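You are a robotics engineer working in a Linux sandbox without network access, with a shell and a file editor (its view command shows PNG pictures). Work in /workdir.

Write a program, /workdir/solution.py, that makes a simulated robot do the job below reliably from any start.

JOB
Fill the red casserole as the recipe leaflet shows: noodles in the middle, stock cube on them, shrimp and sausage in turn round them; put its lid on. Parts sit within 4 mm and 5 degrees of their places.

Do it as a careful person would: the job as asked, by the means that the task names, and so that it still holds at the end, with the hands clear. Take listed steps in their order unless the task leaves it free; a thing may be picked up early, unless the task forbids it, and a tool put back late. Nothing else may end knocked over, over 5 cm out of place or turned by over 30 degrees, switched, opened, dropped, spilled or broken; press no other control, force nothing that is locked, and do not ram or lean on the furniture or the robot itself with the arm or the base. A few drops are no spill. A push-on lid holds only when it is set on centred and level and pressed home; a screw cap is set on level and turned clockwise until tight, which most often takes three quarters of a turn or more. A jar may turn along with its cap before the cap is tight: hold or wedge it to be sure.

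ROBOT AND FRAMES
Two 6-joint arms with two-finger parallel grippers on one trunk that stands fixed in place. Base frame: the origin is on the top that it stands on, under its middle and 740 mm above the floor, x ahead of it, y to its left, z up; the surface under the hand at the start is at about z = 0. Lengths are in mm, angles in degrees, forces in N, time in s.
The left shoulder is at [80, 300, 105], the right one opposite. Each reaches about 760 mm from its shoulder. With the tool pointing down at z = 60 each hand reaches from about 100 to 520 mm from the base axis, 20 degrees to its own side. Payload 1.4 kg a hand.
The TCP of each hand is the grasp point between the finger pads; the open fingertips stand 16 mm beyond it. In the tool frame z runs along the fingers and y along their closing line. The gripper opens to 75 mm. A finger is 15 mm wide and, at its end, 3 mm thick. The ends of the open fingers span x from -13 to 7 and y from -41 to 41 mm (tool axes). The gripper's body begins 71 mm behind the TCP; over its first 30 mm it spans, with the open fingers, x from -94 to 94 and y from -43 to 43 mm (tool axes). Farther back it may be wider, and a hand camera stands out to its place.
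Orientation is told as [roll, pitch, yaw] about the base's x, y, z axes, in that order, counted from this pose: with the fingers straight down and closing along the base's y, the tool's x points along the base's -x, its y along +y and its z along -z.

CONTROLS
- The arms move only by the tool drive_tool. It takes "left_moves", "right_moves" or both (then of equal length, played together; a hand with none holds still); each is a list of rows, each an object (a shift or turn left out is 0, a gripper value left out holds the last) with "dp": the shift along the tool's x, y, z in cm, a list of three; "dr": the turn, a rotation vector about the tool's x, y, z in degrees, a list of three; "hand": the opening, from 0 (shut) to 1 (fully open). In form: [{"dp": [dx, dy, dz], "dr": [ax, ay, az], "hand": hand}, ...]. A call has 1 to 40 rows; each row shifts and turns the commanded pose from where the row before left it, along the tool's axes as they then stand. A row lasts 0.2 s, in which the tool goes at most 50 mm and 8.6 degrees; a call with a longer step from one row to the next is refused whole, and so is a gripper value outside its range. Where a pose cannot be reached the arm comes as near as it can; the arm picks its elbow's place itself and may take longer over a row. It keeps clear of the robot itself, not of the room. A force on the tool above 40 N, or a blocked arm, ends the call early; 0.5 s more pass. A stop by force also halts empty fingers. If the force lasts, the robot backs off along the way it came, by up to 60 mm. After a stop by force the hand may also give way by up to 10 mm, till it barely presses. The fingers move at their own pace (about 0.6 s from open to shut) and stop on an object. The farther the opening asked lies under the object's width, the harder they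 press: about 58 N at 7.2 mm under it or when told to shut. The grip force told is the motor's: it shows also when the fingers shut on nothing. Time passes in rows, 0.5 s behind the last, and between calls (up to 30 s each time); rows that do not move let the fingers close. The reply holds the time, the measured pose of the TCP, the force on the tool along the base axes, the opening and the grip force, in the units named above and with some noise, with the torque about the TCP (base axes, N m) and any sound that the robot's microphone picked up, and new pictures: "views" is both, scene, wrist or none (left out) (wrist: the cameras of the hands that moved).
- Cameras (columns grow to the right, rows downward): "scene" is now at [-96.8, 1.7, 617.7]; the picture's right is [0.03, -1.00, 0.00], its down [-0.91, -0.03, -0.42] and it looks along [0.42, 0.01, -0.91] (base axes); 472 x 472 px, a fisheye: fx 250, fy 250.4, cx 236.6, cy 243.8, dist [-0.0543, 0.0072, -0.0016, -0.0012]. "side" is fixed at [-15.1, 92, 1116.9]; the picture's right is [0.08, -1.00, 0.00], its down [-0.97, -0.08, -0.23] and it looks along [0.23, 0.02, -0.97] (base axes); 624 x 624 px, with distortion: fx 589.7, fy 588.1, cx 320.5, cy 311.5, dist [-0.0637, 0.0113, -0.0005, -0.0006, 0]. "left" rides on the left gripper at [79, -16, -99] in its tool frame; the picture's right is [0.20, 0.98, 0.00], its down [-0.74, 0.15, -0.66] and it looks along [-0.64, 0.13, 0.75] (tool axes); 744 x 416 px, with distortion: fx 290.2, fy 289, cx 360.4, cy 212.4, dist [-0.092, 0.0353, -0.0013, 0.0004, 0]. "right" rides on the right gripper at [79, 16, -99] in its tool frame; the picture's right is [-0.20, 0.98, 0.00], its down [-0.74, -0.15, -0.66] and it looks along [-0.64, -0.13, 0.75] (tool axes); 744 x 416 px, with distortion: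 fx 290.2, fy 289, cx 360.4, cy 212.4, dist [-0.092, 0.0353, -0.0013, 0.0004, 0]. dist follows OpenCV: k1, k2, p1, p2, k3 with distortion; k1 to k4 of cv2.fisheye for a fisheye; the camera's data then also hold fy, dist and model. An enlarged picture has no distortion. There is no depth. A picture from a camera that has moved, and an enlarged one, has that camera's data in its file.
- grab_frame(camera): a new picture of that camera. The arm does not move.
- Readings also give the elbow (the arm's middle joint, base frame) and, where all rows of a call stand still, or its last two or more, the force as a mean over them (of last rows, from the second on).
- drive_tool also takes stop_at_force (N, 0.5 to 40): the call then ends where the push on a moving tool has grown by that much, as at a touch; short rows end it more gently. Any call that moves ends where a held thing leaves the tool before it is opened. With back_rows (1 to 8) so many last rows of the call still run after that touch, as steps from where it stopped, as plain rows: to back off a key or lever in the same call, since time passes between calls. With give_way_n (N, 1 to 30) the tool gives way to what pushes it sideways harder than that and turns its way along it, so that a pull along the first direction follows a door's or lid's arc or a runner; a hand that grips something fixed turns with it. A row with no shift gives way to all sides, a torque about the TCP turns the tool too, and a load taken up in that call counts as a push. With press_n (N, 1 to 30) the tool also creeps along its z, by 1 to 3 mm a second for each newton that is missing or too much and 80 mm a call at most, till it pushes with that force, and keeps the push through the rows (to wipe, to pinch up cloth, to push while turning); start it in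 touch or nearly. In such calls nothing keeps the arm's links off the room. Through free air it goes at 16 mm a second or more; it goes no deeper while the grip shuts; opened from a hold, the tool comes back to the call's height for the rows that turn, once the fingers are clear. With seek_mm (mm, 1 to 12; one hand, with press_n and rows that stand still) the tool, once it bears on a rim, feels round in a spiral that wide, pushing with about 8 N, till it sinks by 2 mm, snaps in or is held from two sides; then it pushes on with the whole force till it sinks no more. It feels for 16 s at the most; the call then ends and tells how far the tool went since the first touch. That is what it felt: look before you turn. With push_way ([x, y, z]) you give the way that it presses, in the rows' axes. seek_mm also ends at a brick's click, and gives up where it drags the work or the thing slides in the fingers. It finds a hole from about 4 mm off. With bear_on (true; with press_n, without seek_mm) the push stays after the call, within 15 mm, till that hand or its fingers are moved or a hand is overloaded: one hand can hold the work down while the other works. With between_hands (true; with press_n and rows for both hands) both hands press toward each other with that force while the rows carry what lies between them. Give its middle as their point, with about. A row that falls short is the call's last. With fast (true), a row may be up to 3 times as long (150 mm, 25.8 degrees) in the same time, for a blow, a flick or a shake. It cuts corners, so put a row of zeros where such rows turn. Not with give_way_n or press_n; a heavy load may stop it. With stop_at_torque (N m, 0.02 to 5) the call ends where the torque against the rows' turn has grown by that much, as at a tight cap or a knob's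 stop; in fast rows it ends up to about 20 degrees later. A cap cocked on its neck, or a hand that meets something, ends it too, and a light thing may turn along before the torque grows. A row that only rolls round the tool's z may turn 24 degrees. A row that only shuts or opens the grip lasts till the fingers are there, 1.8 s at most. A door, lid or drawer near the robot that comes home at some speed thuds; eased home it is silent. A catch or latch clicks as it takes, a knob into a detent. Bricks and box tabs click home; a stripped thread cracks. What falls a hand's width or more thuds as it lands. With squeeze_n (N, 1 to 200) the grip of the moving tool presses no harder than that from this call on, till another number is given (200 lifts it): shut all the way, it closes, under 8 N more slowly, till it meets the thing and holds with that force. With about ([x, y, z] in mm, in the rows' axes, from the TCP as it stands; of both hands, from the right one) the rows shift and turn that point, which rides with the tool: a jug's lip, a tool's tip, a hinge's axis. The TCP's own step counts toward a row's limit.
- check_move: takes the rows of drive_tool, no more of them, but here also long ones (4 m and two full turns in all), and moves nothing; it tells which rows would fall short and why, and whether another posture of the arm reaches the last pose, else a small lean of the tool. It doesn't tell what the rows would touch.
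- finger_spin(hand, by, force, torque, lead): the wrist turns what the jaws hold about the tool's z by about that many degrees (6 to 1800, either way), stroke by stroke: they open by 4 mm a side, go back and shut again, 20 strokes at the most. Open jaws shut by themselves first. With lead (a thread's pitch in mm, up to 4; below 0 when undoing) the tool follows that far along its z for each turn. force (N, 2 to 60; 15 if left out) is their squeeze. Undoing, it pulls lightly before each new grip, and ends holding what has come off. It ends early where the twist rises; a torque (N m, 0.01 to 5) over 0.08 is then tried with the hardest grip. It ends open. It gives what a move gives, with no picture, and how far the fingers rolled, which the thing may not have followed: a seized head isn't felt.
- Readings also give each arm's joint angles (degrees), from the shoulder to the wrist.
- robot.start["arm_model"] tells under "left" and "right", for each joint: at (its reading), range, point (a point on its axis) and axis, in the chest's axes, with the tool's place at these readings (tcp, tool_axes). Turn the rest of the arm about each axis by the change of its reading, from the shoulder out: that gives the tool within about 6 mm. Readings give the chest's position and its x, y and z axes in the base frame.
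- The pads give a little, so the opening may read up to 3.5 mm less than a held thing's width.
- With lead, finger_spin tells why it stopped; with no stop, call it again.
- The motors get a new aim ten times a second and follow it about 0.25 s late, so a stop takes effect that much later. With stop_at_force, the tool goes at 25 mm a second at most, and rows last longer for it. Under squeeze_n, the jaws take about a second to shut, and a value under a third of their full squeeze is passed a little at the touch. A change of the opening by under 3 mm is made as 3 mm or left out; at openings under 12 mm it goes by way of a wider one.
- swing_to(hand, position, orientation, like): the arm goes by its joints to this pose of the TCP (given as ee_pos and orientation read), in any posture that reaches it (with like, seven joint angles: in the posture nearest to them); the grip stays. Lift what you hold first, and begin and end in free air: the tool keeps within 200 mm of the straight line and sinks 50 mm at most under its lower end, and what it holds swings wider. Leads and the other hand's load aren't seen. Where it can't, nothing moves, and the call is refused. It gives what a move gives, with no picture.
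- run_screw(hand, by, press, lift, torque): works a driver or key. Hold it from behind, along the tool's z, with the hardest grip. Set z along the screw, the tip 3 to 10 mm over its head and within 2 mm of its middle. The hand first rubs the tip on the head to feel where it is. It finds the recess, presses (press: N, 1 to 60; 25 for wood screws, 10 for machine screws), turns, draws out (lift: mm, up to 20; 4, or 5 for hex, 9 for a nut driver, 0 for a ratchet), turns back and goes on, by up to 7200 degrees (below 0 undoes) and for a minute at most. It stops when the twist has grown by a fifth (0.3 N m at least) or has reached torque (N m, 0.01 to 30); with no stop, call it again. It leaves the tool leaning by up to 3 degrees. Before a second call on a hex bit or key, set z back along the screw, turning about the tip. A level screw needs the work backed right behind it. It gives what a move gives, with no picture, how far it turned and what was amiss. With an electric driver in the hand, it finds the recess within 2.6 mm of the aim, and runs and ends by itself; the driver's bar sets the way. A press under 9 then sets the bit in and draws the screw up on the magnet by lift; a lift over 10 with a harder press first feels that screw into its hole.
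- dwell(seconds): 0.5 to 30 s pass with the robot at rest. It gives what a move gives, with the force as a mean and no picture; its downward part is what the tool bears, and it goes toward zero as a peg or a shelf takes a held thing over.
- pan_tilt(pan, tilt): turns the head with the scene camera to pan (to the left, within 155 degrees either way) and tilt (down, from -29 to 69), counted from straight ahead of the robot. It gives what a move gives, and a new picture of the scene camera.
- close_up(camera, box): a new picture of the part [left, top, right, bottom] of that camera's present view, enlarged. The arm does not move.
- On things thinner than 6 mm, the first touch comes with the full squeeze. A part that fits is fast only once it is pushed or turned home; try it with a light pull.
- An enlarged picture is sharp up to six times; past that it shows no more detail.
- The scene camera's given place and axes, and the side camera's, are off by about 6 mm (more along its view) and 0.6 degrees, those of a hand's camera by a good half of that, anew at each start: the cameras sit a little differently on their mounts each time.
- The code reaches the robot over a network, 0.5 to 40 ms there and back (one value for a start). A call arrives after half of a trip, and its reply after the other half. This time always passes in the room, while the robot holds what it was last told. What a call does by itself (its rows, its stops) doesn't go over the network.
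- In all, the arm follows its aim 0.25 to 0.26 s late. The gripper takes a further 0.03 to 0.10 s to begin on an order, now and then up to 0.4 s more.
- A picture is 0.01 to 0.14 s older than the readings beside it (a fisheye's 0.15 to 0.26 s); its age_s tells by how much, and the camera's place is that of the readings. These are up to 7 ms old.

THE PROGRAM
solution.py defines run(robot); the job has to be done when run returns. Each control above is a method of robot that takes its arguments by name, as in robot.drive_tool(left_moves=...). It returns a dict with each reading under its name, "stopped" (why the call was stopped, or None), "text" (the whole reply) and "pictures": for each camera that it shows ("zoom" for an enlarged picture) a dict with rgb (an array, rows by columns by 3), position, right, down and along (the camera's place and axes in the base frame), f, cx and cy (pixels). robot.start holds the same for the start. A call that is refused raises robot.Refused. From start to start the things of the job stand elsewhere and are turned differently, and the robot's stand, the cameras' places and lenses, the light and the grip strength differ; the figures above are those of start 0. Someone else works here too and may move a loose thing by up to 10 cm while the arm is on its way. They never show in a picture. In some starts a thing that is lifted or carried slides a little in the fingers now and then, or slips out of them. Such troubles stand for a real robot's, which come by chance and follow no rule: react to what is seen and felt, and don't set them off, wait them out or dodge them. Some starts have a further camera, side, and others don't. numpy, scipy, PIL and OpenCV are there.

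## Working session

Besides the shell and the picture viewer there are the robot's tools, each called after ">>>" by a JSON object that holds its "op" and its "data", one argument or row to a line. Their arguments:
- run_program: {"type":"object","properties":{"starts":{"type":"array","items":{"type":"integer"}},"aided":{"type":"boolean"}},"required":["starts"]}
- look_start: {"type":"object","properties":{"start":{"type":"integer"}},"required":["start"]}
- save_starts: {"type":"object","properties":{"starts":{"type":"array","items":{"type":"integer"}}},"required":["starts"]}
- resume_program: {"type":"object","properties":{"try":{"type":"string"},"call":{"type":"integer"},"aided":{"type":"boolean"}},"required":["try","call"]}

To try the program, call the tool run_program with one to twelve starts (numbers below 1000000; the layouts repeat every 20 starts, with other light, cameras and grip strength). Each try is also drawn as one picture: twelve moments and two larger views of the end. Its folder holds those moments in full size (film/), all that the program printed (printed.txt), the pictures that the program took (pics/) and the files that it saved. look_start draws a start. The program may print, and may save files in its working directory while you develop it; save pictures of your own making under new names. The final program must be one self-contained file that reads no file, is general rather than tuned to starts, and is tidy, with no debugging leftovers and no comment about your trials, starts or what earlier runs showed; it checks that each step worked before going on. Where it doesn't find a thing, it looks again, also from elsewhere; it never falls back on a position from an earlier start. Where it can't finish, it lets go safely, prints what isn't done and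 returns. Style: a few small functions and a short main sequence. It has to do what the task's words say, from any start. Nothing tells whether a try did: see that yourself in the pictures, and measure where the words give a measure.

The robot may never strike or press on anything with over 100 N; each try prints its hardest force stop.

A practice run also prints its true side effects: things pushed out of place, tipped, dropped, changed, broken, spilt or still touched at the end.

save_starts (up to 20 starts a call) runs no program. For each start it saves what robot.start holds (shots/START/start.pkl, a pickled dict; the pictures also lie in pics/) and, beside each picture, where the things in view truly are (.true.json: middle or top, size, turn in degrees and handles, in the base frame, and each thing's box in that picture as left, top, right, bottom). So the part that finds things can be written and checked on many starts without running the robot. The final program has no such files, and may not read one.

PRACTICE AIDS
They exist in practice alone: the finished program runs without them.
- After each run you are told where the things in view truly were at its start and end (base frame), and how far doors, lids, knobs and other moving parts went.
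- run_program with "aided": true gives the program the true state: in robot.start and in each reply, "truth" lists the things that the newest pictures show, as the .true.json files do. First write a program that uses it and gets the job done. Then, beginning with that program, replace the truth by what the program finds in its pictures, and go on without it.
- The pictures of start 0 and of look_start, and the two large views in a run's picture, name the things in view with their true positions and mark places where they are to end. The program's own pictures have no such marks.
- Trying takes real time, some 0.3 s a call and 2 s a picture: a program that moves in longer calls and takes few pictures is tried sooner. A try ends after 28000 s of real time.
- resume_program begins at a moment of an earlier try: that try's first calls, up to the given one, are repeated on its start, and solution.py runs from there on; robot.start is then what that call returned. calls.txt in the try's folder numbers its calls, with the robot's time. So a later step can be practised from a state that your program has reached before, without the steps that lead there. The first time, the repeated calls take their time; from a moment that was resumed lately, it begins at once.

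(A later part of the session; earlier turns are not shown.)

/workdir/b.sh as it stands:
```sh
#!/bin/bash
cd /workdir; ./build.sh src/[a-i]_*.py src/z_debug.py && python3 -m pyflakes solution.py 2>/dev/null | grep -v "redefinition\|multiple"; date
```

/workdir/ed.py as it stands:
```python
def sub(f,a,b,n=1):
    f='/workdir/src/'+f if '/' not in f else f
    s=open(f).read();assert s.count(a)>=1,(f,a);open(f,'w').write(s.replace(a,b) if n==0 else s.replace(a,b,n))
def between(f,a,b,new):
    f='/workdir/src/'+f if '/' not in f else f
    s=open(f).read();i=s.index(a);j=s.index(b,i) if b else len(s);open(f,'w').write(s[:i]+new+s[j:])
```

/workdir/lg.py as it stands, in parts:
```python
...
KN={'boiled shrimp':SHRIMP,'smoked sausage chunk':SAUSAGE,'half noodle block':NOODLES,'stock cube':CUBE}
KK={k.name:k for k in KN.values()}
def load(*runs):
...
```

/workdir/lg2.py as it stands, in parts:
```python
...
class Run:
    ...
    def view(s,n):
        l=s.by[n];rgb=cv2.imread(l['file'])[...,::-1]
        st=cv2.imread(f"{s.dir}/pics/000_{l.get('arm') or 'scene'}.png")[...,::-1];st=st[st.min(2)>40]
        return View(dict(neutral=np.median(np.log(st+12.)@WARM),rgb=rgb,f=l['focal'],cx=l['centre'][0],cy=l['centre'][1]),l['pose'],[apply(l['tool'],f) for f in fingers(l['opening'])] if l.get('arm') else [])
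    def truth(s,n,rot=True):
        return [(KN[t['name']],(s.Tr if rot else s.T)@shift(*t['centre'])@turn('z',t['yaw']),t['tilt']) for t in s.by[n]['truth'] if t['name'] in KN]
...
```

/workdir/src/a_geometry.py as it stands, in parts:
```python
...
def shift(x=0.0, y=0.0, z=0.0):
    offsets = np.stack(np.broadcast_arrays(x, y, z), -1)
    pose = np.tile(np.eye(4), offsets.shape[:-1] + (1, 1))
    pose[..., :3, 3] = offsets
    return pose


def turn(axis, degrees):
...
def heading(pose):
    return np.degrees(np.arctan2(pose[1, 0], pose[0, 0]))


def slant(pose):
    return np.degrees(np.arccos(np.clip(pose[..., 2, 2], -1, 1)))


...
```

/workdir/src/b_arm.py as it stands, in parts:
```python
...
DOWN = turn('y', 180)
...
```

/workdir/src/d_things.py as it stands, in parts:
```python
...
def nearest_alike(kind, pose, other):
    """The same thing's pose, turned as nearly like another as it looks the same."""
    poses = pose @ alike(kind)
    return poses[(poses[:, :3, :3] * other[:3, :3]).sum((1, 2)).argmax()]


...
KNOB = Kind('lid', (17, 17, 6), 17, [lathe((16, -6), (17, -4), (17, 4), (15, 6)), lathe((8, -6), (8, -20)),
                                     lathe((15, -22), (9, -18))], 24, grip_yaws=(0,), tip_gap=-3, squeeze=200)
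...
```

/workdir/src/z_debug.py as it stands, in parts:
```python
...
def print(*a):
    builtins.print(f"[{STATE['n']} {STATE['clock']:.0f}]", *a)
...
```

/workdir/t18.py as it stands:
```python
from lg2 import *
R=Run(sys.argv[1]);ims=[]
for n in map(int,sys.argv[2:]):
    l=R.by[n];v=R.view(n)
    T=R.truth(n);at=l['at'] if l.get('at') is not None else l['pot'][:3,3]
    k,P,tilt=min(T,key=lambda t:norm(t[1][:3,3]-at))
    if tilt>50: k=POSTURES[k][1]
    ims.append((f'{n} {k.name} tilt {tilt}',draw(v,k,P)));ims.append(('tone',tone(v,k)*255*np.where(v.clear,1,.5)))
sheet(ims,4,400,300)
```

>>> {"op": "run_program", "data": {
  "starts": [1,2,0],
  "aided": true
}}

```text
start 1: the program ran to its end; ended at 1590 s after 1002 calls; force stops 0; side effects: none; picture: runs/019_start1/film.png
truly, at the start (base frame, mm): red casserole middle [262.0, 102.0, 34.0], turned -92.0 degrees; boiled shrimp middle [123.0, -67.0, 16.0], turned -131.0 degrees; smoked sausage chunk middle [114.0, -202.0, 23.0], turned -20.0 degrees; boiled shrimp middle [150.0, -149.0, 16.0], turned 8.0 degrees; smoked sausage chunk middle [210.0, -220.0, 23.0], turned -42.0 degrees; boiled shrimp middle [214.0, -86.0, 16.0], turned 88.0 degrees; smoked sausage chunk middle [442.0, -235.0, 14.0], turned 156.0 degrees; boiled shrimp middle [210.0, -147.0, 16.0], turned -95.0 degrees; smoked sausage chunk middle [308.0, -213.0, 23.0], turned -177.0 degrees; half noodle block middle [293.0, -116.0, 21.0], turned -5.0 degrees; half noodle block middle [375.0, -118.0, 21.0], turned 1.0 degrees; stock cube middle [482.0, -177.0, 10.0], turned 177.0 degrees; casserole lid middle [307.0, 358.0, 29.0], turned -92.0 degrees; three-armed spreader middle [369.0, -335.0, 14.0], turned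 -90.0 degrees; green pepper square middle [277.0, -304.0, 11.0], turned -90.0 degrees; steel skewer middle [383.0, -457.0, 70.0], turned -90.0 degrees
truly, at the end (base frame, mm): red casserole middle [262.0, 102.0, 34.0], turned -92.0 degrees; boiled shrimp middle [289.0, 25.0, 12.0], turned -180.0 degrees; smoked sausage chunk middle [104.0, -203.0, 18.0], turned -33.0 degrees; boiled shrimp middle [185.0, 76.0, 12.0], turned 90.0 degrees; smoked sausage chunk middle [293.0, 170.0, 19.0], turned 72.0 degrees; boiled shrimp middle [237.0, 179.0, 12.0], turned 0.0 degrees; smoked sausage chunk middle [230.0, 33.0, 19.0], turned -123.0 degrees; boiled shrimp middle [343.0, 128.0, 12.0], turned -91.0 degrees; smoked sausage chunk middle [334.0, 70.0, 19.0], turned 72.0 degrees; half noodle block middle [260.0, 79.0, 17.0], turned -92.0 degrees; half noodle block middle [264.0, 125.0, 17.0], turned -92.0 degrees; stock cube middle [482.0, -177.0, 10.0], turned 177.0 degrees; casserole lid middle [307.0, 358.0, 29.0], turned -92.0 degrees; steel skewer middle [383.0, -457.0, 70.0], turned -90.0 degrees; pepper jar middle [231.0, 525.0, 40.0], turned -65.0 degrees; steel skewer middle [382.0, -502.0, 70.0], turned -90.0 degrees
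0.0 q 0.86 cost 46 tool 0.0
[894 1347]   grip 32.0 of 33.4 left 0.6
[897 1352]   held [ 0.1  0.   0.1  0.1 -0.3  0. ] 0.73 32.0
[898 1352]   ring [ 0.8 -0.1  0.4  0.   0.1 -0.3] 84 [ 0.8 -0.1  0.4  0.1  0.1 -0.7] 89
[903 1359]   down, left 0.9 [ 0.6  0.5 -0.2  1.8 -0.7  0.1]
[909 1370]   ring [ 1.  -0.2  0.4 -0.1 -0.2 -0. ] 91 [ 1.1 -0.2  0.6 -0.1 -0.5 -0.1] 91
[914 1375] no0.73 no0.46 sh0.68 sh0.65 sh0.51 sh0.50 sa0.22 sa0.55 sa0.39
[914 1375]  move sausage [  96. -207.   17.] right 110 -> [210. -98.  26.] 0.0
[916 1381]   size sausage [ 2.  -1.7  2. ] 0.81
[918 1388]   not allowed
[920 1396]   not allowed
[922 1402]   not allowed
[924 1409]   not allowed
[926 1417]   not allowed
[926 1417] Looking again: the fingers have no room beside the sausage
[933 1426]   ring [-0.1  0.8  1.5  0.  -0.1  0.2] 94 [-0.1  0.8  1.5 -0.  -0.1  0.3] 94
[933 1426] no0.32 no0.56 sh0.66 sh0.66 sh0.51 sh0.52 sa0.53 sa0.55 sa0.19
[933 1426]  move sausage [  98. -209.   19.] left 63 -> [186. 130.  19.] 0.0
[935 1432]   size sausage [2.3 3.  2.5] 0.68
[937 1438]   not allowed
[939 1442]   not allowed
[941 1446]   not allowed
[943 1450]   not allowed
[945 1453]   not allowed
[945 1453] Looking again: the fingers have no room beside the sausage
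[952 1465]   ring [-0.2  1.1  1.4  0.  -0.1  0.2] 95 [-0.2  1.1  1.4  0.  -0.1  0.2] 95
[952 1465] no0.30 no0.58 sh0.68 sh0.65 sh0.51 sh0.57 sa0.54 sa0.58 sa0.21
[952 1465]  move sausage [ 100. -206.   21.] right 164 -> [390. -83.  27.] 64.0
[955 1474]   size sausage [ 1.2 -1.9 -2.6] 0.97
[957 1483]   not allowed
[959 1489]   not allowed
[961 1497]   not allowed
[963 1506]   not allowed
[974 1527]   hover sausage False [ -2.7   0.2  -2.1  -1.3 -31.8   6.5] tilt 32.0 q 0.84 cost 165 tool 29.0
[974 1527] Looking again: the fingers have no room beside the sausage
[982 1540]   ring [-0.4  0.8  1.2 -0.  -0.1  0.2] 91 [-0.4  0.8  1.3 -0.  -0.1  0.2] 91
[982 1540] no0.31 no0.58 sh0.76 sh0.69 sh0.51 sh0.56 sa0.53 sa0.50 sa0.21
[982 1540]  move sausage [  99. -208.   16.] right 264 -> [210. -98.  23.] 0.0
[986 1550]   size sausage [1.1 0.3 2.1] 0.77
[992 1565]   hover sausage False [ -1.6   1.    0.6 -10.2 -34.1  -5.8] tilt 36.0 q 0.82 cost 172 tool 29.0
[995 1575]   not allowed
[997 1579]   not allowed
[999 1582]   not allowed
[1001 1586]   not allowed
[1001 1586] Looking again: the fingers have no room beside the sausage
[1001 1586] Not done: the fingers have no room beside the sausage
[1002 1590] cpu 131 pot [256.   98.3   0. ] -91.73161292479944

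start 2: the program ran to its end; ended at 1633 s after 1013 calls; force stops 0; side effects: none; picture: runs/019_start2/film.png
truly, at the start (base frame, mm): red casserole middle [371.0, 150.0, 34.0], turned -90.0 degrees; boiled shrimp middle [260.0, -5.0, 16.0], turned -146.0 degrees; smoked sausage chunk middle [240.0, -59.0, 23.0], turned -89.0 degrees; boiled shrimp middle [412.0, -147.0, 16.0], turned 133.0 degrees; smoked sausage chunk middle [324.0, -165.0, 23.0], turned -40.0 degrees; boiled shrimp middle [324.0, -31.0, 16.0], turned 90.0 degrees; smoked sausage chunk middle [664.0, -184.0, 14.0], turned -123.0 degrees; boiled shrimp middle [326.0, -106.0, 16.0], turned 170.0 degrees; smoked sausage chunk middle [614.0, -68.0, 14.0], turned 61.0 degrees; half noodle block middle [404.0, -58.0, 21.0], turned -3.0 degrees; half noodle block middle [486.0, -58.0, 21.0], turned 3.0 degrees; stock cube middle [481.0, -189.0, 19.0], turned 160.0 degrees; casserole lid middle [382.0, 401.0, 29.0], turned -89.0 degrees; green pepper square middle [377.0, -316.0, 11.0], turned -81.0 degrees; green pepper square middle [377.0, -254.0, 11.0], turned -90.0 degrees; small wooden board middle [376.0, -285.0, 3.0], turned -90.0 degrees
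truly, at the end (base frame, mm): red casserole middle [371.0, 150.0, 34.0], turned -90.0 degrees; boiled shrimp middle [448.0, 180.0, 12.0], turned -89.0 degrees; smoked sausage chunk middle [400.0, 220.0, 19.0], turned 135.0 degrees; boiled shrimp middle [399.0, 71.0, 12.0], turned 180.0 degrees; smoked sausage chunk middle [340.0, 82.0, 19.0], turned -106.0 degrees; boiled shrimp middle [342.0, 227.0, 12.0], turned 2.0 degrees; smoked sausage chunk middle [301.0, 179.0, 19.0], turned 29.0 degrees; boiled shrimp middle [294.0, 123.0, 12.0], turned 91.0 degrees; smoked sausage chunk middle [443.0, 122.0, 19.0], turned 29.0 degrees; half noodle block middle [371.0, 175.0, 17.0], turned 85.0 degrees; half noodle block middle [372.0, 127.0, 17.0], turned -92.0 degrees; stock cube middle [370.0, 150.0, 39.0], turned -90.0 degrees; casserole lid middle [376.0, 152.0, 94.0], turned -145.0 degrees; sausage round middle [253.0, -316.0, 17.0], turned -90.0 degrees; skewer stand middle [331.0, -450.0, 78.0], turned -90.0 degrees; green pepper square middle [315.0, -316.0, 11.0], turned -99.0 degrees
88 cost 26 tool 42.0
[884 1430]   grip 32.9 of 33.4 left 1.3
[887 1441]   held [ 0.4  0.3 -1.   1.9  0.7  0.1] 0.78 31.5
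[888 1441]   ring [-2.4 -0.5  1.1 -0.1  0.  -0.1] 35 [-1.4  1.   2.  -0.1  0.  -0.7] 37
[901 1457]   down, left 4.1 [ 0.8  4.4  0.1  0.8 -0.3  0.1]
[907 1473]   ring [ 0.7  0.1 -0.1  0.  -0.1  0.1] 67 [ 0.6  0.2 -0.1  0.2  0.2  1.1] 78
[907 1473] no0.89 no0.43 sh0.65 sh0.63 sh0.22 sh0.25 sa0.10 sa0.42 sa0.62 sa1.44
[907 1473]  move sausage [310. 177.  19.] left 17 -> [312. 182.  19.] 0.0
[909 1477]   size sausage [-0.4 -1.4  0.1] 0.98
[916 1487]   hover sausage False [ 0.   0.2  1.2  0.  -0.  -1.3] tilt 0.0 q 0.6 cost 21 tool 0.0
[921 1494]   grip 32.1 of 33.4 left 0.3
[924 1499]   held [-0.1  0.4  0.1 -0.  -0.1 -0. ] 0.67 32.1
[925 1499]   ring [-0.  -0.3 -0.3 -0.  -0.1  0.4] 84 [-0.1 -0.3 -0.3 -0.1 -0.1  0.7] 85
[930 1506]   down, left 0.8 [ 0.  -0.1  1.3  0.1  0.1 -0.2]
[936 1515]   ring [ 0.4 -0.2 -0.4  0.  -0.1  0.1] 73 [ 0.4 -0.1 -0.5  0.2  0.2  1. ] 83
[941 1519] no0.87 no0.48 sh0.65 sh0.63 sh0.19 sh0.27 sa0.11 sa0.42 sa0.61 sa0.07
[941 1519]  move stock cube [ 494. -186.   18.] right 11 -> [383. 154.  38.] 0.0
[944 1527]   size stock cube [-0.2  0.   0.1] 0.97
[950 1538]   hover stock cube False [ 0.1  0.2  1.9  0.   0.  -0.3] tilt 0.0 q 0.93 cost 11 tool 28.0
[954 1542]   grip 20.3 of 21.0 left 1.2
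[957 1550]   held [-1.  -1.3 -1.8  0.5  1.6 -0. ] 0.85 20.3
[958 1550]   ring [-1.2 -0.2  0.1  0.1  0.3 -0.1] 60 [-1.2 -0.2  0.1  0.2  0.4 -0.2] 60
[961 1555]   down, left 1.0 [-0.4  0.2 -0.5  0.3  0.5  0.2]
[967 1571]   ring [ 0.5 -0.1  0.4  0.  -0.1  0.1] 67 [ 0.5 -0.   0.3  0.1  0.1  1.2] 79
[967 1571] no0.89 no0.47 sh0.67 sh0.65 sh0.21 sh0.26 sa0.10 sa0.42 sa0.61 sa0.07 st0.28
[972 1575]  move lid [318. 414.  52.] left 4 -> [383. 154. 113.] 0.0
[974 1581]   size lid [-2.4  2.9  0. ] 0.99
[981 1592]   hover lid False [ 0.  -0.2  0.5  0.   0.  -6.5] tilt 0.0 q 0.65 cost 4 tool 12.0
[987 1598]   grip 35.3 of 34.0 left 0.7
[990 1604]   held [-2.6 -1.   3.9  0.3  1.  -0. ] 0.78 35.3
[991 1604]   ring [ 0.3  0.7  0.4  0.  -0.1 -0. ] 55 [ 0.3  0.8  0.4  0.  -0.1 -0. ] 55
[1005 1617]   down, left 5.7 [-2.5  2.7  5.   0.7  1.5  0.2]
[1012 1629] (array([[  0. ,   1. ,   0. , 387. ],
       [ -1. ,   0. ,  -0. , 154.8],
       [ -0. ,  -0. ,   1. , 119.6],
       [  0. ,   0. ,   0. ,   1. ]]), np.float64(0.8862896547170735))
[1012 1629] The casserole is filled and its lid is on.
[1013 1633] cpu 83 pot [382.9 153.8   0. ] -89.37463381284061

start 0: the program ran to its end; ended at 1633 s after 916 calls; force stops 0; side effects: none; picture: runs/019_start0/film.png
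truly, at the start (base frame, mm): red casserole middle [271.0, 150.0, 34.0], turned -90.0 degrees; boiled shrimp middle [155.0, -26.0, 16.0], turned -69.0 degrees; smoked sausage chunk middle [89.0, -162.0, 17.0], turned -84.0 degrees; boiled shrimp middle [121.0, -96.0, 16.0], turned 137.0 degrees; smoked sausage chunk middle [212.0, -174.0, 23.0], turned -115.0 degrees; boiled shrimp middle [211.0, -24.0, 16.0], turned 91.0 degrees; smoked sausage chunk middle [311.0, -167.0, 23.0], turned 121.0 degrees; boiled shrimp middle [215.0, -99.0, 16.0], turned 171.0 degrees; smoked sausage chunk middle [273.0, -97.0, 23.0], turned -4.0 degrees; half noodle block middle [571.0, -150.0, 12.0], turned 147.0 degrees; half noodle block middle [363.0, -69.0, 21.0], turned -111.0 degrees; stock cube middle [365.0, -204.0, 11.0], turned 9.0 degrees; casserole lid middle [247.0, 407.0, 29.0], turned 87.0 degrees; three-armed spreader middle [369.0, -285.0, 14.0], turned -90.0 degrees; steel skewer middle [383.0, -407.0, 70.0], turned -90.0 degrees; green pepper square middle [277.0, -316.0, 11.0], turned -81.0 degrees
truly, at the end (base frame, mm): red casserole middle [271.0, 150.0, 34.0], turned -90.0 degrees; boiled shrimp middle [194.0, 122.0, 12.0], turned 91.0 degrees; smoked sausage chunk middle [202.0, 178.0, 19.0], turned -80.0 degrees; boiled shrimp middle [349.0, 176.0, 12.0], turned -91.0 degrees; smoked sausage chunk middle [300.0, 222.0, 19.0], turned -9.0 degrees; boiled shrimp middle [242.0, 227.0, 12.0], turned 2.0 degrees; smoked sausage chunk middle [343.0, 119.0, 19.0], turned 16.0 degrees; boiled shrimp middle [297.0, 74.0, 12.0], turned 179.0 degrees; smoked sausage chunk middle [243.0, 80.0, 19.0], turned 123.0 degrees; half noodle block middle [272.0,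 173.0, 17.0], turned -91.0 degrees; half noodle block middle [272.0, 127.0, 17.0], turned -92.0 degrees; stock cube middle [269.0, 149.0, 39.0], turned -91.0 degrees; casserole lid middle [273.0, 152.0, 89.0], turned 22.0 degrees; steel skewer middle [383.0, -407.0, 70.0], turned -90.0 degrees; steel skewer middle [382.0, -452.0, 70.0], turned -90.0 degrees; steel skewer middle [382.0, -494.0, 70.0], turned -90.0 degrees
274. -46.  23.] left 12 -> [193. 185.  19.] 0.0
[771 1416]   size sausage [1.9 0.6 0. ] 0.99
[781 1429]   hover sausage False [ 0.  -0.2  1.8 -0.   0.   2.1] tilt 0.0 q 0.81 cost 12 tool 0.0
[789 1438]   grip 32.5 of 33.4 left 0.8
[792 1444]   held [-3.4 -0.4 -1.5  0.  -0.   0. ] 0.74 32.5
[793 1444]   ring [-0.2 -0.2 -0.2 -0.1  0.1  0.4] 78 [-0.2 -0.3 -0.2 -0.2  0.1  0.6] 78
[798 1450]   down, left 0.7 [ 0.7 -0.2  0.7 -0.1 -0.1 -0.1]
[804 1463]   ring [ 0.5  0.7  0.5  0.  -0.1  0.5] 90 [ 0.6  0.7  0.7 -0.  -0.3  0.7] 91
[809 1468] no0.55 no0.39 sh0.62 sh0.56 sh0.30 sh0.41 sa0.59 sa0.40 sa0.58 sa0.54
[809 1468]  move stock cube [ 365. -197.   10.] right 30 -> [240. -41.  22.] 64.0
[811 1477]   size stock cube [0.4 0.  0.1] 0.97
[819 1490]   hover stock cube True [-0.2 -0.6  0.1 -0.   0.  -0.5] tilt 0.0 q 0.88 cost 29 tool 20.0
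[826 1498]   grip 20.5 of 21.0 left 0.4
[829 1504]   held [-0.3  0.  -0.2  0.1 -0.4 -0.4] 0.98 20.5
[837 1513]   down, left 0.9 [-0.1 -0.4 -0.5 -0.5 -0.3  1.1]
[845 1522] no0.55 no0.39 sh0.62 sh0.56 sh0.30 sh0.41 sa0.59 sa0.40 sa0.58 sa0.54
[845 1522]  move stock cube [231. -39.  19.] right 29 -> [240. -41.  22.] 64.0
[848 1530]   size stock cube [ 4.7 -0.8 -0.9] 0.97
[853 1539]   hover stock cube False [-0.   0.3 -1.3  0.   0.   0.3] tilt 0.0 q 0.94 cost 9 tool 12.0
[857 1544]   grip 20.4 of 21.0 left 0.4
[860 1554]   held [ 0.7 -0.  -0.1 -0.  -0.6 -0. ] 0.66 20.4
[861 1554]   ring [ 0.3 -0.   0.  -0.   0.  -0. ] 64 [ 0.3 -0.   0.  -0.   0.1 -0. ] 64
[869 1563]   down, left 1.2 [-0.2  0.1 -0.7 -0.1  0.1 -0. ]
[875 1576]   ring [-0.   0.6  0.5  0.  -0.1  0.5] 91 [ 0.1  0.6  0.7 -0.  -0.3  0.8] 94
[875 1576] no0.57 no0.33 sh0.63 sh0.56 sh0.36 sh0.41 sa0.59 sa0.39 sa0.56 sa0.56 st0.50
[880 1581]  move lid [240. 410.  52.] left 5 -> [264. 156. 113.] 0.0
[883 1587]   size lid [-0.5  3.1  0. ] 0.98
[888 1596]   hover lid False [ 0.   0.1 -0.3 -0.   0.   4.4] tilt 0.0 q 0.64 cost 5 tool 12.0
[892 1600]   grip 35.1 of 34.0 left 1.2
[895 1607]   held [-4.6 -0.9  3.8 -0.6  1.1 -0. ] 0.71 35.1
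[896 1607]   ring [-1.1 -0.2 -0.2 -0.   0.1 -0.2] 47 [-1.3 -0.5 -0.  -0.1  0.  -0.4] 46
[910 1620]   down, left 3.3 [-1.5 -0.6  3.4  0.4  0.8  0.4]
[915 1629] (array([[  0. ,   1. ,   0. , 263.9],
       [ -1. ,   0. ,   0. , 160.1],
       [  0. ,  -0. ,   1. , 116.4],
       [  0. ,   0. ,   0. ,   1. ]]), np.float64(0.8146798489682792))
[915 1629] The casserole is filled and its lid is on.
[916 1633] cpu 152 pot [264.5 156.2   0. ] -89.71203483321935
```

```bash
cd /workdir
grep -v "ring\|size" runs/019_start0/printed.txt | cut -c1-150 | head -130
```

```text
[26 38] cal left 10 [0.1 0.5] [[-15.3, 8.5, 1.9, 0.0, -1.1, 0.0], [0.3, -0.4, 2.6, 0.0, 0.2, 0.1], [0.5, 0.3, -0.1, -2.4, 1.1, -2.1]]
[49 80] cal right 10 [0.1 0.4] [[1.8, 5.5, -1.5, -0.0, -1.0, 0.0], [-2.4, -1.1, 2.5, -0.1, 0.1, 0.3], [1.7, 0.3, -0.1, -0.1, 2.6, -0.0]]
[62 90] 
[62 90]  move noodle block [355. -63.  21.] right 5 -> [265. 132.  17.] 0.0
[70 103]   hover noodle block False [-0.1  0.3 -0.3 -0.  -0.   0. ] tilt 0.0 q 0.76 cost 5 tool 12.0
[74 108]   grip 43.8 of 46.0 left 1.1
[77 115]   held [ 0.6  1.8 -1.3 -1.4 -0.5  0.4] 0.86 43.8
[85 123]   down, left 0.8 [-0.7 -0.1  0.2  0.1 -0.2 -0. ]
[96 136] no0.45
[96 136]  move noodle block [ 562. -143.   12.] right 59 -> [345. -41.  21.] 0.0
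[103 152]   hover noodle block False [ 0.4  0.7  0.  -0.   0.  -0.2] tilt 0.0 q 0.67 cost 63 tool 28.0
[107 158]   grip 44.9 of 64.0 left 1.0
[110 168]   held [ 0.9 -2.  -0.2 -0.9  0.9 -0.7] 0.27 44.5
[113 172]   down, left 1.2 [ 0.2  0.2 -0.7 -0.7  0.1 -0.1]
[127 181] no0.45
[127 181]  move noodle block [339. -43.  21.] left 29 -> [264. 189.  17.] 0.0
[135 200]   hover noodle block False [ 0.   0.5 -2.6 -0.  -0.   0.1] tilt 0.0 q 0.79 cost 27 tool 0.0
[141 207]   grip 43.6 of 46.0 left 1.3
[144 216]   held [-0.9  1.1 -1.6 -1.  -1.9  0.7] 0.87 43.6
[148 220]   down, left 1.1 [ 0.1  0.3  1.5  0.1 -0.1 -0. ]
[155 235] no0.41 no1.99
[155 235]  push left [-23.   0.] 7.6 7.0
[171 268] no0.41 no0.71
[171 268]  push left [ -0. -45.] 1.9 7.0
[193 308] no0.38 no0.64
[193 308]  move shrimp [147. -20.  17.] left 18 -> [188. 129.  12.] 0.0
[201 326]   hover shrimp False [ 0.1  0.2  0.1 -0.  -0.  -1.5] tilt 0.0 q 0.86 cost 17 tool 0.0
[204 330]   grip 38.2 of 41.7 left 1.1
[207 338]   held [ 0.3  0.9 -1.   0.6 -0.1 -0.8] 0.8 38.2
[216 347]   down, left 1.6 [-1.3  0.8  1.2  0.5  0.1  0.1]
[227 366] no0.37 no0.60 sh0.54
[227 366]  move shrimp [206. -17.  17.] left 18 -> [237. 233.  12.] 0.0
[235 380]   hover shrimp False [-0.4  0.1 -1.2 -0.  -0.  -1.9] tilt 0.0 q 0.84 cost 21 tool 0.0
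[243 388]   grip 39.6 of 41.7 left 1.4
[246 394]   held [ 0.7  0.3 -0.5  0.5 -0.4 -1.2] 0.85 38.0
[251 400]   down, left 0.7 [ 0.1 -0.5  0.9  0.2  0.7 -0.3]
[257 415] no0.34 no0.74 sh0.79 sh0.62
[257 415]  move shrimp [235. 231.  13.] left 19 -> [237. 233.  12.] 0.0
[266 435]   hover shrimp False [-0.   0.  -0.8 -0.  -0.   0.1] tilt 0.0 q 0.88 cost 23 tool 0.0
[274 443]   grip 39.3 of 41.7 left 1.4
[277 448]   held [ 0.5  1.6 -0.4 -0.4 -1.4 -1.7] 0.83 37.7
[284 456]   down, left 0.6 [ 0.1 -0.4  0.2  0.3  0.2  0.1]
[295 476] no0.36 no0.76 sh0.80 sh0.55
[295 476]  move shrimp [210. -91.  17.] right 18 -> [292.  80.  12.] 0.0
[304 493]   hover shrimp False [ 0.2  0.2 -0.9 -0.  -0.  -1.3] tilt 0.0 q 0.86 cost 17 tool 0.0
[308 499]   grip 38.6 of 41.7 left 1.0
[311 505]   held [ 0.1  0.4 -0.5 -0.2 -1.4  0.1] 0.85 38.6
[320 515]   down, left 0.9 [-0.2  0.  -0.4  0.3  0.2  0. ]
[326 527] no0.94 no0.72 sh0.88 sh0.60 sh0.51
[326 527]  push left [ 23. -30.] 4.1 10.0
[347 566] no1.27 no0.29 sh0.86 sh0.60 sh0.53
[347 566]  push left [ 0. 45.] 3.9 7.0
[367 602] no1.29 no0.25 sh0.80 sh0.57 sh0.55
[367 602]  push left [ -0. -45.] 4.1 33.0
[386 640] no0.90 no0.26 sh0.81 sh0.58 sh0.54
[386 640]  move shrimp [187. 127.  13.] left 24 -> [188. 129.  12.] 0.0
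[396 658]   hover shrimp False [-0.   0.  -0.4 -0.   0.  -0. ] tilt 0.0 q 0.93 cost 25 tool 0.0
[402 664]   grip 39.3 of 41.7 left 1.2
[405 670]   held [ 0.6 -0.1 -0.4  1.2 -0.9 -1.5] 0.85 39.3
[410 676]   down, left 0.9 [-0.3 -0.3 -0.2  0.2 -0.1 -0.1]
[421 694] no0.92 no0.27 sh0.60 sh0.54 sh0.34
[421 694]  move shrimp [119. -92.  17.] left 25 -> [341. 184.  12.] 0.0
[432 714]   hover shrimp False [ 0.2 -0.  -0.2  0.  -0.  -0.5] tilt 0.0 q 0.75 cost 24 tool 41.0
[437 721]   grip 37.6 of 41.7 left 0.9
[440 729]   held [-0.   0.2 -0.8 -0.1  1.2 -0. ] 0.63 38.0
[446 735]   down, left 1.0 [-0.6 -0.9  0.6 -0.3  0.4  0.1]
[452 749] no0.91 no0.25 sh0.60 sh0.55 sh0.36 sh0.61
[452 749]  move shrimp [339. 185.  13.] right 21 -> [341. 184.  12.] 0.0
[464 768]   hover shrimp False [-0.4  0.3 -1.7 -0.  -0.   0. ] tilt 0.0 q 0.61 cost 21 tool 41.0
[477 781]   grip 38.4 of 41.7 left 0.3
[480 786]   held [ 0.1  0.4 -0.   0.3  0.6 -0.5] 0.84 38.4
[490 797]   down, left 1.1 [ 0.1  0.2 -0.6  0.  -0.5 -0. ]
[501 812] no0.59 no0.46 sh0.63 sh0.52 sh0.36 sh0.32
[501 812]  move sausage [272. -90.  23.] right 10 -> [236.  85.  19.] 0.0
[509 832]   hover sausage False [ 0.1  0.2 -0.3 -0.  -0.  -0.8] tilt 0.0 q 0.89 cost 10 tool 0.0
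[513 836]   grip 33.0 of 33.4 left 0.5
[516 844]   held [-1.9  1.2 -0.9 -0.1  0.1 -0. ] 0.99 33.0
[522 851]   down, left 0.9 [ 0.3 -0.9  0.6 -1.2  0.  -0.1]
[533 867] no0.54 no0.42 sh0.62 sh0.51 sh0.33 sh0.35 sa0.59
[533 867]  move sausage [ 205. -168.   23.] right 11 -> [293. 227.  19.] 0.0
[541 885]   hover sausage False [-0.  -0.  -1.1  0.   0.  -0.3] tilt 0.0 q 0.84 cost 11 tool 34.0
[545 890]   grip 32.2 of 33.4 left 0.7
[548 898]   held [-0.6 -0.8 -1.  -0.5  0.2  0. ] 0.5 32.2
[552 903]   down, left 1.1 [ 0.2 -0.7 -0.3 -0.7  0.4 -0.2]
[563 918] no0.54 no0.38 sh0.59 sh0.54 sh0.30 sh0.48 sa0.59 sa0.42
[563 918]  move sausage [ 311. -161.   23.] right 12 -> [336. 127.  19.] 0.0
[571 936]   hover sausage False [-0.  -0.  -0.1  0.   0.  -3.9] tilt 0.0 q 0.75 cost 11 tool 34.0
[577 943]   grip 32.8 of 33.4 left 1.2
[580 951]   held [-2.6 -0.5 -3.8 -1.8  3.4 -0.1] 0.64 32.8
[589 960]   down, left 1.5 [-0.8 -0.1  1.9 -0.2  0.3  0. ]
[600 975] no0.54 no0.43 sh0.62 sh0.54 sh0.41 sh0.33 sa0.61 sa0.42 sa0.57
[600 975]  move sausage [  86. -156.   16.] right 54 -> [345. -26.  27.] 64.0
[604 987]   not allowed
[606 992]   not allowed
[608 1001]   not allowed
[608 1001] Looking again: the right arm has no free way
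[615 1015] no0.51 no0.38 sh0.60 sh0.55 sh0.35 sh0.37 sa0.58 sa0.39 sa0.56
[615 1015]  move sausage [  87. -159.   17.] left 56 -> [345. -26.  27.] 64.0
[621 1038]   not allowed
[622 1043] Looking again: the left arm has no free way
[629 1055] no0.53 no0.38 sh0.60 sh0.55 sh0.34 sh0.38 sa0.59 sa0.40 sa0.59
[629 1055]  move sausage [  86. -156.   17.] left 67 -> [345. -26.  27.] 64.0
[633 1074] STOP None ['left hand out of reach, approached as far as the arm can: row 13 (row 13: the arm would meet the other arm; short by 3.0 mm and
[634 1075] Looking again: the left arm was stopped: it fell short
[641 1086] no0.54 no0.38 sh0.62 sh0.54 sh0.29 sh0.38 sa0.59 sa0.39 sa0.57
[641 1086]  move sausage [  85. -156.   17.] right 90 -> [345. -26.  27.] 64.0
[645 1098]   not allowed
[647 1102]   not allowed
[649 1112]   not allowed
[649 1112] Looking again: the right arm has no free way
[656 1126] no0.53 no0.41 sh0.61 sh0.55 sh0.37 sh0.40 sa0.59 sa0.38 sa0.57
[656 1126]  move sausage [  87. -158.   17.] left 121 -> [285. -41.  27.] 64.0
[661 1149] STOP None ['left hand out of reach, approached as far as the arm can: row 18 (row 18: the arm would meet the other arm; short by 3.0 mm and
[662 1150] Looking again: the left arm was stopped: it fell short
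[669 1161] no0.54 no0.36 sh0.64 sh0.54 sh0.42 sh0.38 sa0.59 sa0.42 sa0.59
[669 1161]  move sausage [  86. -156.   17.] left 128 -> [345. -26.  27.] 64.0
[673 1181] STOP None ['left hand out of reach, approached as far as the arm can: row 14 (row 14: the arm would meet the other arm; short by 4.0 mm and
[674 1182] Looking again: the left arm was stopped: it fell short
[681 1193] no0.54 no0.37 sh0.63 sh0.55 sh0.42 sh0.41 sa0.58 sa0.43 sa0.59
[681 1193]  move sausage [  86. -157.   17.] right 150 -> [345. -26.  28.] 56.0
[685 1207]   not allowed
[687 1213]   not allowed
[689 1222]   not allowed
[691 1232]   not allowed
[693 1236]   not allowed
[693 1236] Looking again: the fingers have no room beside the sausage
[700 1246] no0.55 no0.35 sh0.67 sh0.55 sh0.35 sh0.37 sa0.59 sa0.41 sa0.58
[700 1246]  move sausage [  87. -160.   17.] left 193 -> [285. -41.  27.] 64.0
[706 1271]   not allowed
[707 1276] Looking again: the left arm has no free way
```

View /workdir/runs/019_start0/film.png

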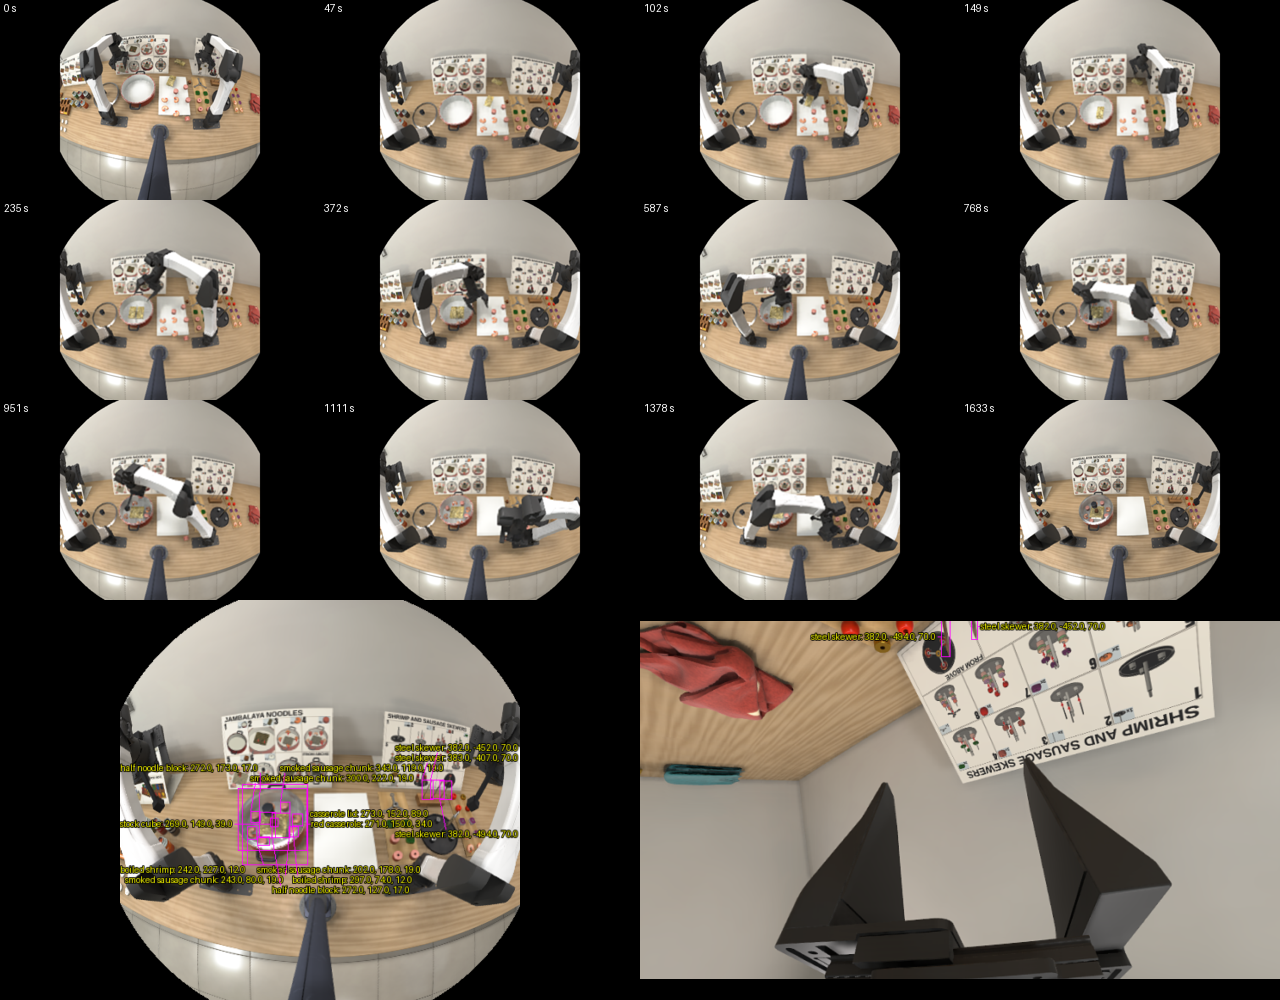

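```bash
cd /workdir && cat > t24.py <<'EOF'
# placement error budget
from lg2 import *
for name in sys.argv[1:]:
    R=Run(name);C,N=pickle.load(open(R.dir+'/calls.pkl','rb'));C={c[0]:c for c in C}
    print(name)
    for e in N:
        if e['tag']!='down': continue
        pot=R.pot0
        if norm((e['goal']-pot)[:2,3])>110: continue
        def tr(n):
            T=[t for t in (C[n][3] or []) if t['name'] in KN and KN[t['name']].name==e['kind']]
            Ps=[(R.Tr@shift(*t['centre'])@turn('z',t['yaw'])@shift(z=23*(e['kind']=='lid')),t['tilt']) for t in T]
            return min(Ps,key=lambda p:norm((p[0]-e['goal'])[:3,3])) if Ps else None
        k=KK.get(e['kind'],KNOB)
        def rel(P):
            P=nearest_alike(k,P,e['goal']);return np.r_[(inv(e['tool'][:3,:3]@np.eye(3))@(P-e['goal'])[:3,3])*0+(P-e['goal'])[:3,3],0 if k.turns>4 else heading(inv(e['goal'])@P)]
        bel=inv(e['error'])@e['tool']@e['hold']
        n=e['n'];a=tr(n);nxt=min(l['n'] for l in R.log if l['n']>n);b=tr(nxt)
        y=e['tool'][:2,1];x=e['tool'][:2,0]/norm(e['tool'][:2,0])
        d=(b[0]-bel)[:2,3] if b else np.zeros(2)
        print(f"{n:4d} {e['kind'][:6]:6s} {e['arm'][0]} tilt{slant(e['tool']@DOWN):3.0f} believed",rel(bel),'true held',rel(a[0]) if a else None,a and a[1],'after',rel(b[0]) if b else None,'after-believed tool xy',np.array([d@x,d@y]))
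EOF
python3 t24.py 019_start0 019_start1 019_start2
```

```text
019_start0
  85 noodle r tilt 14 believed [-0.1  0.7  0.2 -0. ] true held [-1.   0.8  3.  -1. ] 2 after [-1.   0.8  0.  -2. ] after-believed tool xy [0.9 0.1]
 148 noodle l tilt  2 believed [ 0.3 -0.1  1.5 -0. ] true held [-3.  -1.9  6.   0. ] 2 after [-2.  -1.9  0.  -1. ] after-believed tool xy [ 2.3 -1.7]
 216 shrimp l tilt  1 believed [-0.8 -1.3  1.2  0.1] true held [-1.4 -1.7  1.5  4. ] 3 after [-1.4 -1.7 -0.5  4. ] after-believed tool xy [ 0.6 -0.3]
 251 shrimp l tilt  1 believed [ 0.1 -0.5  0.9 -0.3] true held [-1.7 -0.6  1.5  3. ] 2 after [-1.7 -0.6 -0.5  3. ] after-believed tool xy [ 0.2 -1.8]
 284 shrimp l tilt  3 believed [ 0.1 -0.4  0.2  0.1] true held [-1.7  0.4  1.5  2. ] 2 after [-1.7  0.4 -0.5  2. ] after-believed tool xy [ 1.2 -1.6]
 320 shrimp r tilt  3 believed [ 0.2 -0.  -0.4  0. ] true held [-2.3 -0.4  0.5  3. ] 2 after [-1.3  0.6 -0.5 -1. ] after-believed tool xy [-0.9  1.3]
 410 shrimp l tilt  1 believed [ 0.3 -0.3 -0.2 -0.1] true held [-0.4 -0.7  0.5  1. ] 2 after [-0.4 -0.7 -0.5  1. ] after-believed tool xy [ 0.8 -0.2]
 446 shrimp l tilt 40 believed [-0.9  0.6  0.6  0.1] true held [-1.6  0.7  1.5  1. ] 1 after [-1.6  0.7 -0.5  1. ] after-believed tool xy [0.7 0.2]
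 490 shrimp r tilt 41 believed [ 0.2 -0.  -0.6 -0. ] true held [ 1.4 -1.3  1.5 -1. ] 1 after [ 1.4 -1.3 -0.5 -1. ] after-believed tool xy [-0.9 -1.4]
 522 sausag r tilt  2 believed [1.  0.1 0.6 0. ] true held [0.3 1.  2.  0. ] 2 after [1.3 1.  0.  0. ] after-believed tool xy [-1.  -0.1]
 552 sausag r tilt 34 believed [ 0.8  0.  -0.3  0. ] true held [-0.3  1.   4.   0. ] 1 after [-0.3  1.   0.   0. ] after-believed tool xy [-0.7  1.3]
 589 sausag r tilt 37 believed [-0.8  0.1  1.9  0. ] true held [ 0.  -1.7  8.   0. ] 2 after [ 1.  -1.7  0.   0. ] after-believed tool xy [-2.2 -1.3]
 798 sausag l tilt  0 believed [ 0.7 -0.2  0.7  0. ] true held [ 2.  -1.3  0.   0. ] 180 after [ 2.  -1.3  0.   0. ] after-believed tool xy [-1.3 -1.1]
 869 stock  r tilt 13 believed [ 0.2 -0.1 -0.7 -0. ] true held [-2.  -1.   0.5 -1. ] 1 after [-2.  -1.   0.5 -1. ] after-believed tool xy [-2.2  0.9]
 910 lid    l tilt 12 believed [-1.6  0.2  3.4  0. ] true held [ 2. -1.  0.  0.] 0 after [ 2.  2. -1.  0.] after-believed tool xy [-2.2  3.3]
019_start1
  82 noodle r tilt 13 believed [-0.8 -0.1  0.2 -0.1] true held [-2.2 -0.2  2.  -0. ] 1 after [-2.2 -0.2  0.  -0. ] after-believed tool xy [ 1.3 -0.1]
 110 noodle l tilt 12 believed [-0.6  0.6 -0.5  0.1] true held [-6.2 -0.2  3.  -0. ] 3 after [-6.2  0.8  0.  -0. ] after-believed tool xy [5.5 0.1]
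 135 noodle l tilt 12 believed [ 0.3  0.2 -0.6 -0. ] true held [-5.2 -0.2  2.  -0. ] 2 after [-5.2 -0.2  0.  -0. ] after-believed tool xy [ 5.5 -0.5]
 158 noodle l tilt 12 believed [ 0.1 -0.3  0.6  0. ] true held [-4.2 -1.2  3.   1. ] 3 after [-5.2 -0.2  0.   1. ] after-believed tool xy [ 5.2 -0. ]
 183 noodle l tilt 11 believed [-0.2  0.2  0.3  0.1] true held [-5.2 -0.2  3.   1. ] 3 after [-5.2 -0.2  0.   1. ] after-believed tool xy [ 5.  -0.5]
 208 noodle l tilt 12 believed [ 0.3 -0.3 -0.3 -0. ] true held [-4.2 -1.2  2.   1. ] 2 after [-4.2 -0.2  0.   1. ] after-believed tool xy [ 4.4 -0. ]
 234 noodle l tilt 12 believed [-0.4  0.6  0.2 -0. ] true held [-6.2 -0.2  3.  -0. ] 3 after [-5.2  0.8  0.  -0. ] after-believed tool xy [4.8 0.1]
 257 noodle l tilt 12 believed [ 0.2 -0.  -0.2  0.1] true held [-4.2 -0.2  3.   1. ] 2 after [-4.2 -0.2  0.   1. ] after-believed tool xy [ 4.4 -0.3]
 297 noodle r tilt 13 believed [-0.3 -0.9 -0.1 -0.1] true held [-1.1  0.2  1.  -0. ] 1 after [-0.2  3.2  0.   1. ] after-believed tool xy [-0.   4.1]
 428 shrimp l tilt  2 believed [ 0.1 -0.4 -0.1 -0.1] true held [ 0.6 -0.5  0.5  2. ] 2 after [-0.4 -0.5 -0.5  2. ] after-believed tool xy [-0.  -0.5]
 459 shrimp r tilt  2 believed [ 0.7  0.2  0.4 -0. ] true held [2.4 0.5 0.5 2. ] 2 after [ 2.4  0.5 -0.5  2. ] after-believed tool xy [-0.  -1.8]
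 493 shrimp r tilt 42 believed [ 0.6 -0.2 -0.5 -0. ] true held [2.5 1.4 0.5 1. ] 2 after [ 3.5  1.4 -0.5  1. ] after-believed tool xy [-3.2  1.2]
 564 shrimp l tilt  2 believed [-0.4 -0.1  2.1 -0.2] true held [ 0.5 -1.4  1.5  2. ] 2 after [ 0.5 -1.4 -0.5  2. ] after-believed tool xy [-0.7 -1.4]
 617 sausag r tilt 36 believed [-0.  -0.1 -0.9  0. ] true held [-2.8  2.1  3.   0. ] 3 after [-1.8  2.1  0.   0. ] after-believed tool xy [-1.6  2.3]
 646 sausag r tilt 40 believed [-0.1 -0.3 -0.5  0. ] true held [-0.8 -1.9  3.   0. ] 1 after [-0.8 -1.9  0.   0. ] after-believed tool xy [1.7 0.1]
 737 sausag r tilt 36 believed [0.5 0.2 1.5 0. ] true held [2.1 0.8 4.  0. ] 1 after [2.1 0.8 0.  0. ] after-believed tool xy [-1.3  1. ]
 772 sausag l tilt 46 believed [0.4 0.3 0.7 0. ] true held [-1.9  1.8  3.   0. ] 12 after [ 2.1 -0.2  0.   0. ] after-believed tool xy [-1.7 -0. ]
 811 sausag r tilt  1 believed [-0.5 -0.8  0.1  0. ] true held [ 0.8 -4.1  3.   0. ] 1 after [ 0.8 -4.1  0.   0. ] after-believed tool xy [ 3.2 -1.4]
 903 sausag r tilt  3 believed [-0.5  0.6 -0.2  0. ] true held [-0.2  0.9  1.   0. ] 3 after [-0.2  0.9  0.   0. ] after-believed tool xy [-0.3 -0.3]
019_start2
  77 noodle l tilt 12 believed [ 0.3 -0.3  0.4  0. ] true held [-5.  -0.9  4.  -0. ] 1 after [-5.  -0.9  0.  -0. ] after-believed tool xy [ 5.3 -0.4]
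 102 noodle l tilt 12 believed [-0.1  0.2 -0.7 -0.1] true held [-4.   0.2  1.  -0. ] 2 after [-4.   0.2  0.   1. ] after-believed tool xy [3.9 0.1]
 127 noodle l tilt 13 believed [ 0.2 -0.4  0.3 -0. ] true held [-2.  -0.8  2.   1. ] 2 after [-2.  -0.8  0.   1. ] after-believed tool xy [ 2.2 -0.3]
 169 noodle r tilt 21 believed [ 1.2 -0.7  0.2 -0. ] true held [-0.   0.8  3.   0. ] 1 after [1.  1.9 0.  0. ] after-believed tool xy [0.2 2.6]
 242 shrimp l tilt  1 believed [ 0.5  0.5  0.8 -0.2] true held [-1.7  0.4  0.5  2. ] 2 after [-1.7  0.4 -0.5  2. ] after-believed tool xy [ 0.3 -2.1]
 279 shrimp l tilt 49 believed [-0.4 -0.2  0.6 -0.1] true held [-1.6  1.7  2.5  0. ] 6 after [-2.6  0.7 -0.5  1. ] after-believed tool xy [2.  1.2]
 374 shrimp r tilt 47 believed [-0.9  0.7 -0.6  0.2] true held [-2.6  3.7  2.5  2. ] 1 after [-2.6  3.7 -0.5  2. ] after-believed tool xy [1.2 3.2]
 428 shrimp r tilt 48 believed [ 0.3  0.1 -0.4 -0.1] true held [-2.6  1.7  3.5  2. ] 1 after [-2.6  2.7 -0.5  3. ] after-believed tool xy [2.4 3.1]
 465 shrimp r tilt 48 believed [ 0.2  0.2 -0.2 -0.2] true held [-3.6  2.7  1.5  2. ] 0 after [-3.6  2.7 -0.5  2. ] after-believed tool xy [3.3 3.1]
 508 shrimp r tilt 51 believed [-0.6 -0.1 -0.4 -0.1] true held [-5.6  2.6  1.5  2. ] 2 after [-5.6  2.6 -0.5  2. ] after-believed tool xy [4.6 3.7]
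 543 shrimp l tilt 42 believed [0.6 0.2 0.4 0.1] true held [0.4 2.7 1.5 1. ] 1 after [ 0.4  2.7 -0.5  1. ] after-believed tool xy [-0.3  2.5]
 606 shrimp l tilt  1 believed [-0.  -0.2 -0.5  0.3] true held [-0.4  0.3  0.5  1. ] 2 after [-0.4  0.3 -0.5  1. ] after-believed tool xy [0.2 0.6]
 699 shrimp l tilt 40 believed [ 0.4 -0.5  0.2  0.3] true held [ 0.7 -1.4  1.5  0. ] 1 after [ 0.7 -2.4 -0.5  0. ] after-believed tool xy [-2. -0.]
 738 sausag l tilt  2 believed [1.6 0.4 2.4 0. ] true held [ 0.7 -1.   2.   0. ] 1 after [-0.3 -1.   0.   0. ] after-believed tool xy [-1.8 -1.5]
 783 sausag r tilt 45 believed [ 0.2 -0.6  0.8  0. ] true held [-0.   0.3  6.   0. ] 4 after [1.  1.3 0.  0. ] after-believed tool xy [-0.8  1.9]
 824 sausag l tilt 36 believed [ 0.1 -0.5  0.5  0. ] true held [-1.7 -1.   4.   0. ] 2 after [-1.7 -1.   0.   0. ] after-believed tool xy [-0.9 -1.6]
 853 sausag l tilt 33 believed [0.2 0.  0.5 0. ] true held [0.3 2.  3.  0. ] 9 after [-1.7  3.   0.   0. ] after-believed tool xy [ 2.6 -2.5]
 901 sausag r tilt 45 believed [-2.9 -3.4  0.1  0. ] true held [-1.9 -5.3  3.   0. ] 3 after [-1.9 -5.3  0.   0. ] after-believed tool xy [1.5 1.2]
 930 sausag l tilt  1 believed [ 0.  -0.1  1.3  0. ] true held [ 0.  -0.3  0.   0. ] 1 after [ 0.  -0.3  0.   0. ] after-believed tool xy [ 0.  -0.2]
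 961 stock  r tilt 29 believed [-0.2 -0.4 -0.5  0.2] true held [-1.  -1.  -0.5  0. ] 3 after [-1.  -0.   0.5  0. ] after-believed tool xy [-0.4  0.8]
1005 lid    l tilt 11 believed [-0.8  3.6  5.   0. ] true held [5.  2.1 4.  0. ] 3 after [5.  2.1 4.  0. ] after-believed tool xy [-5.8  1.5]
```

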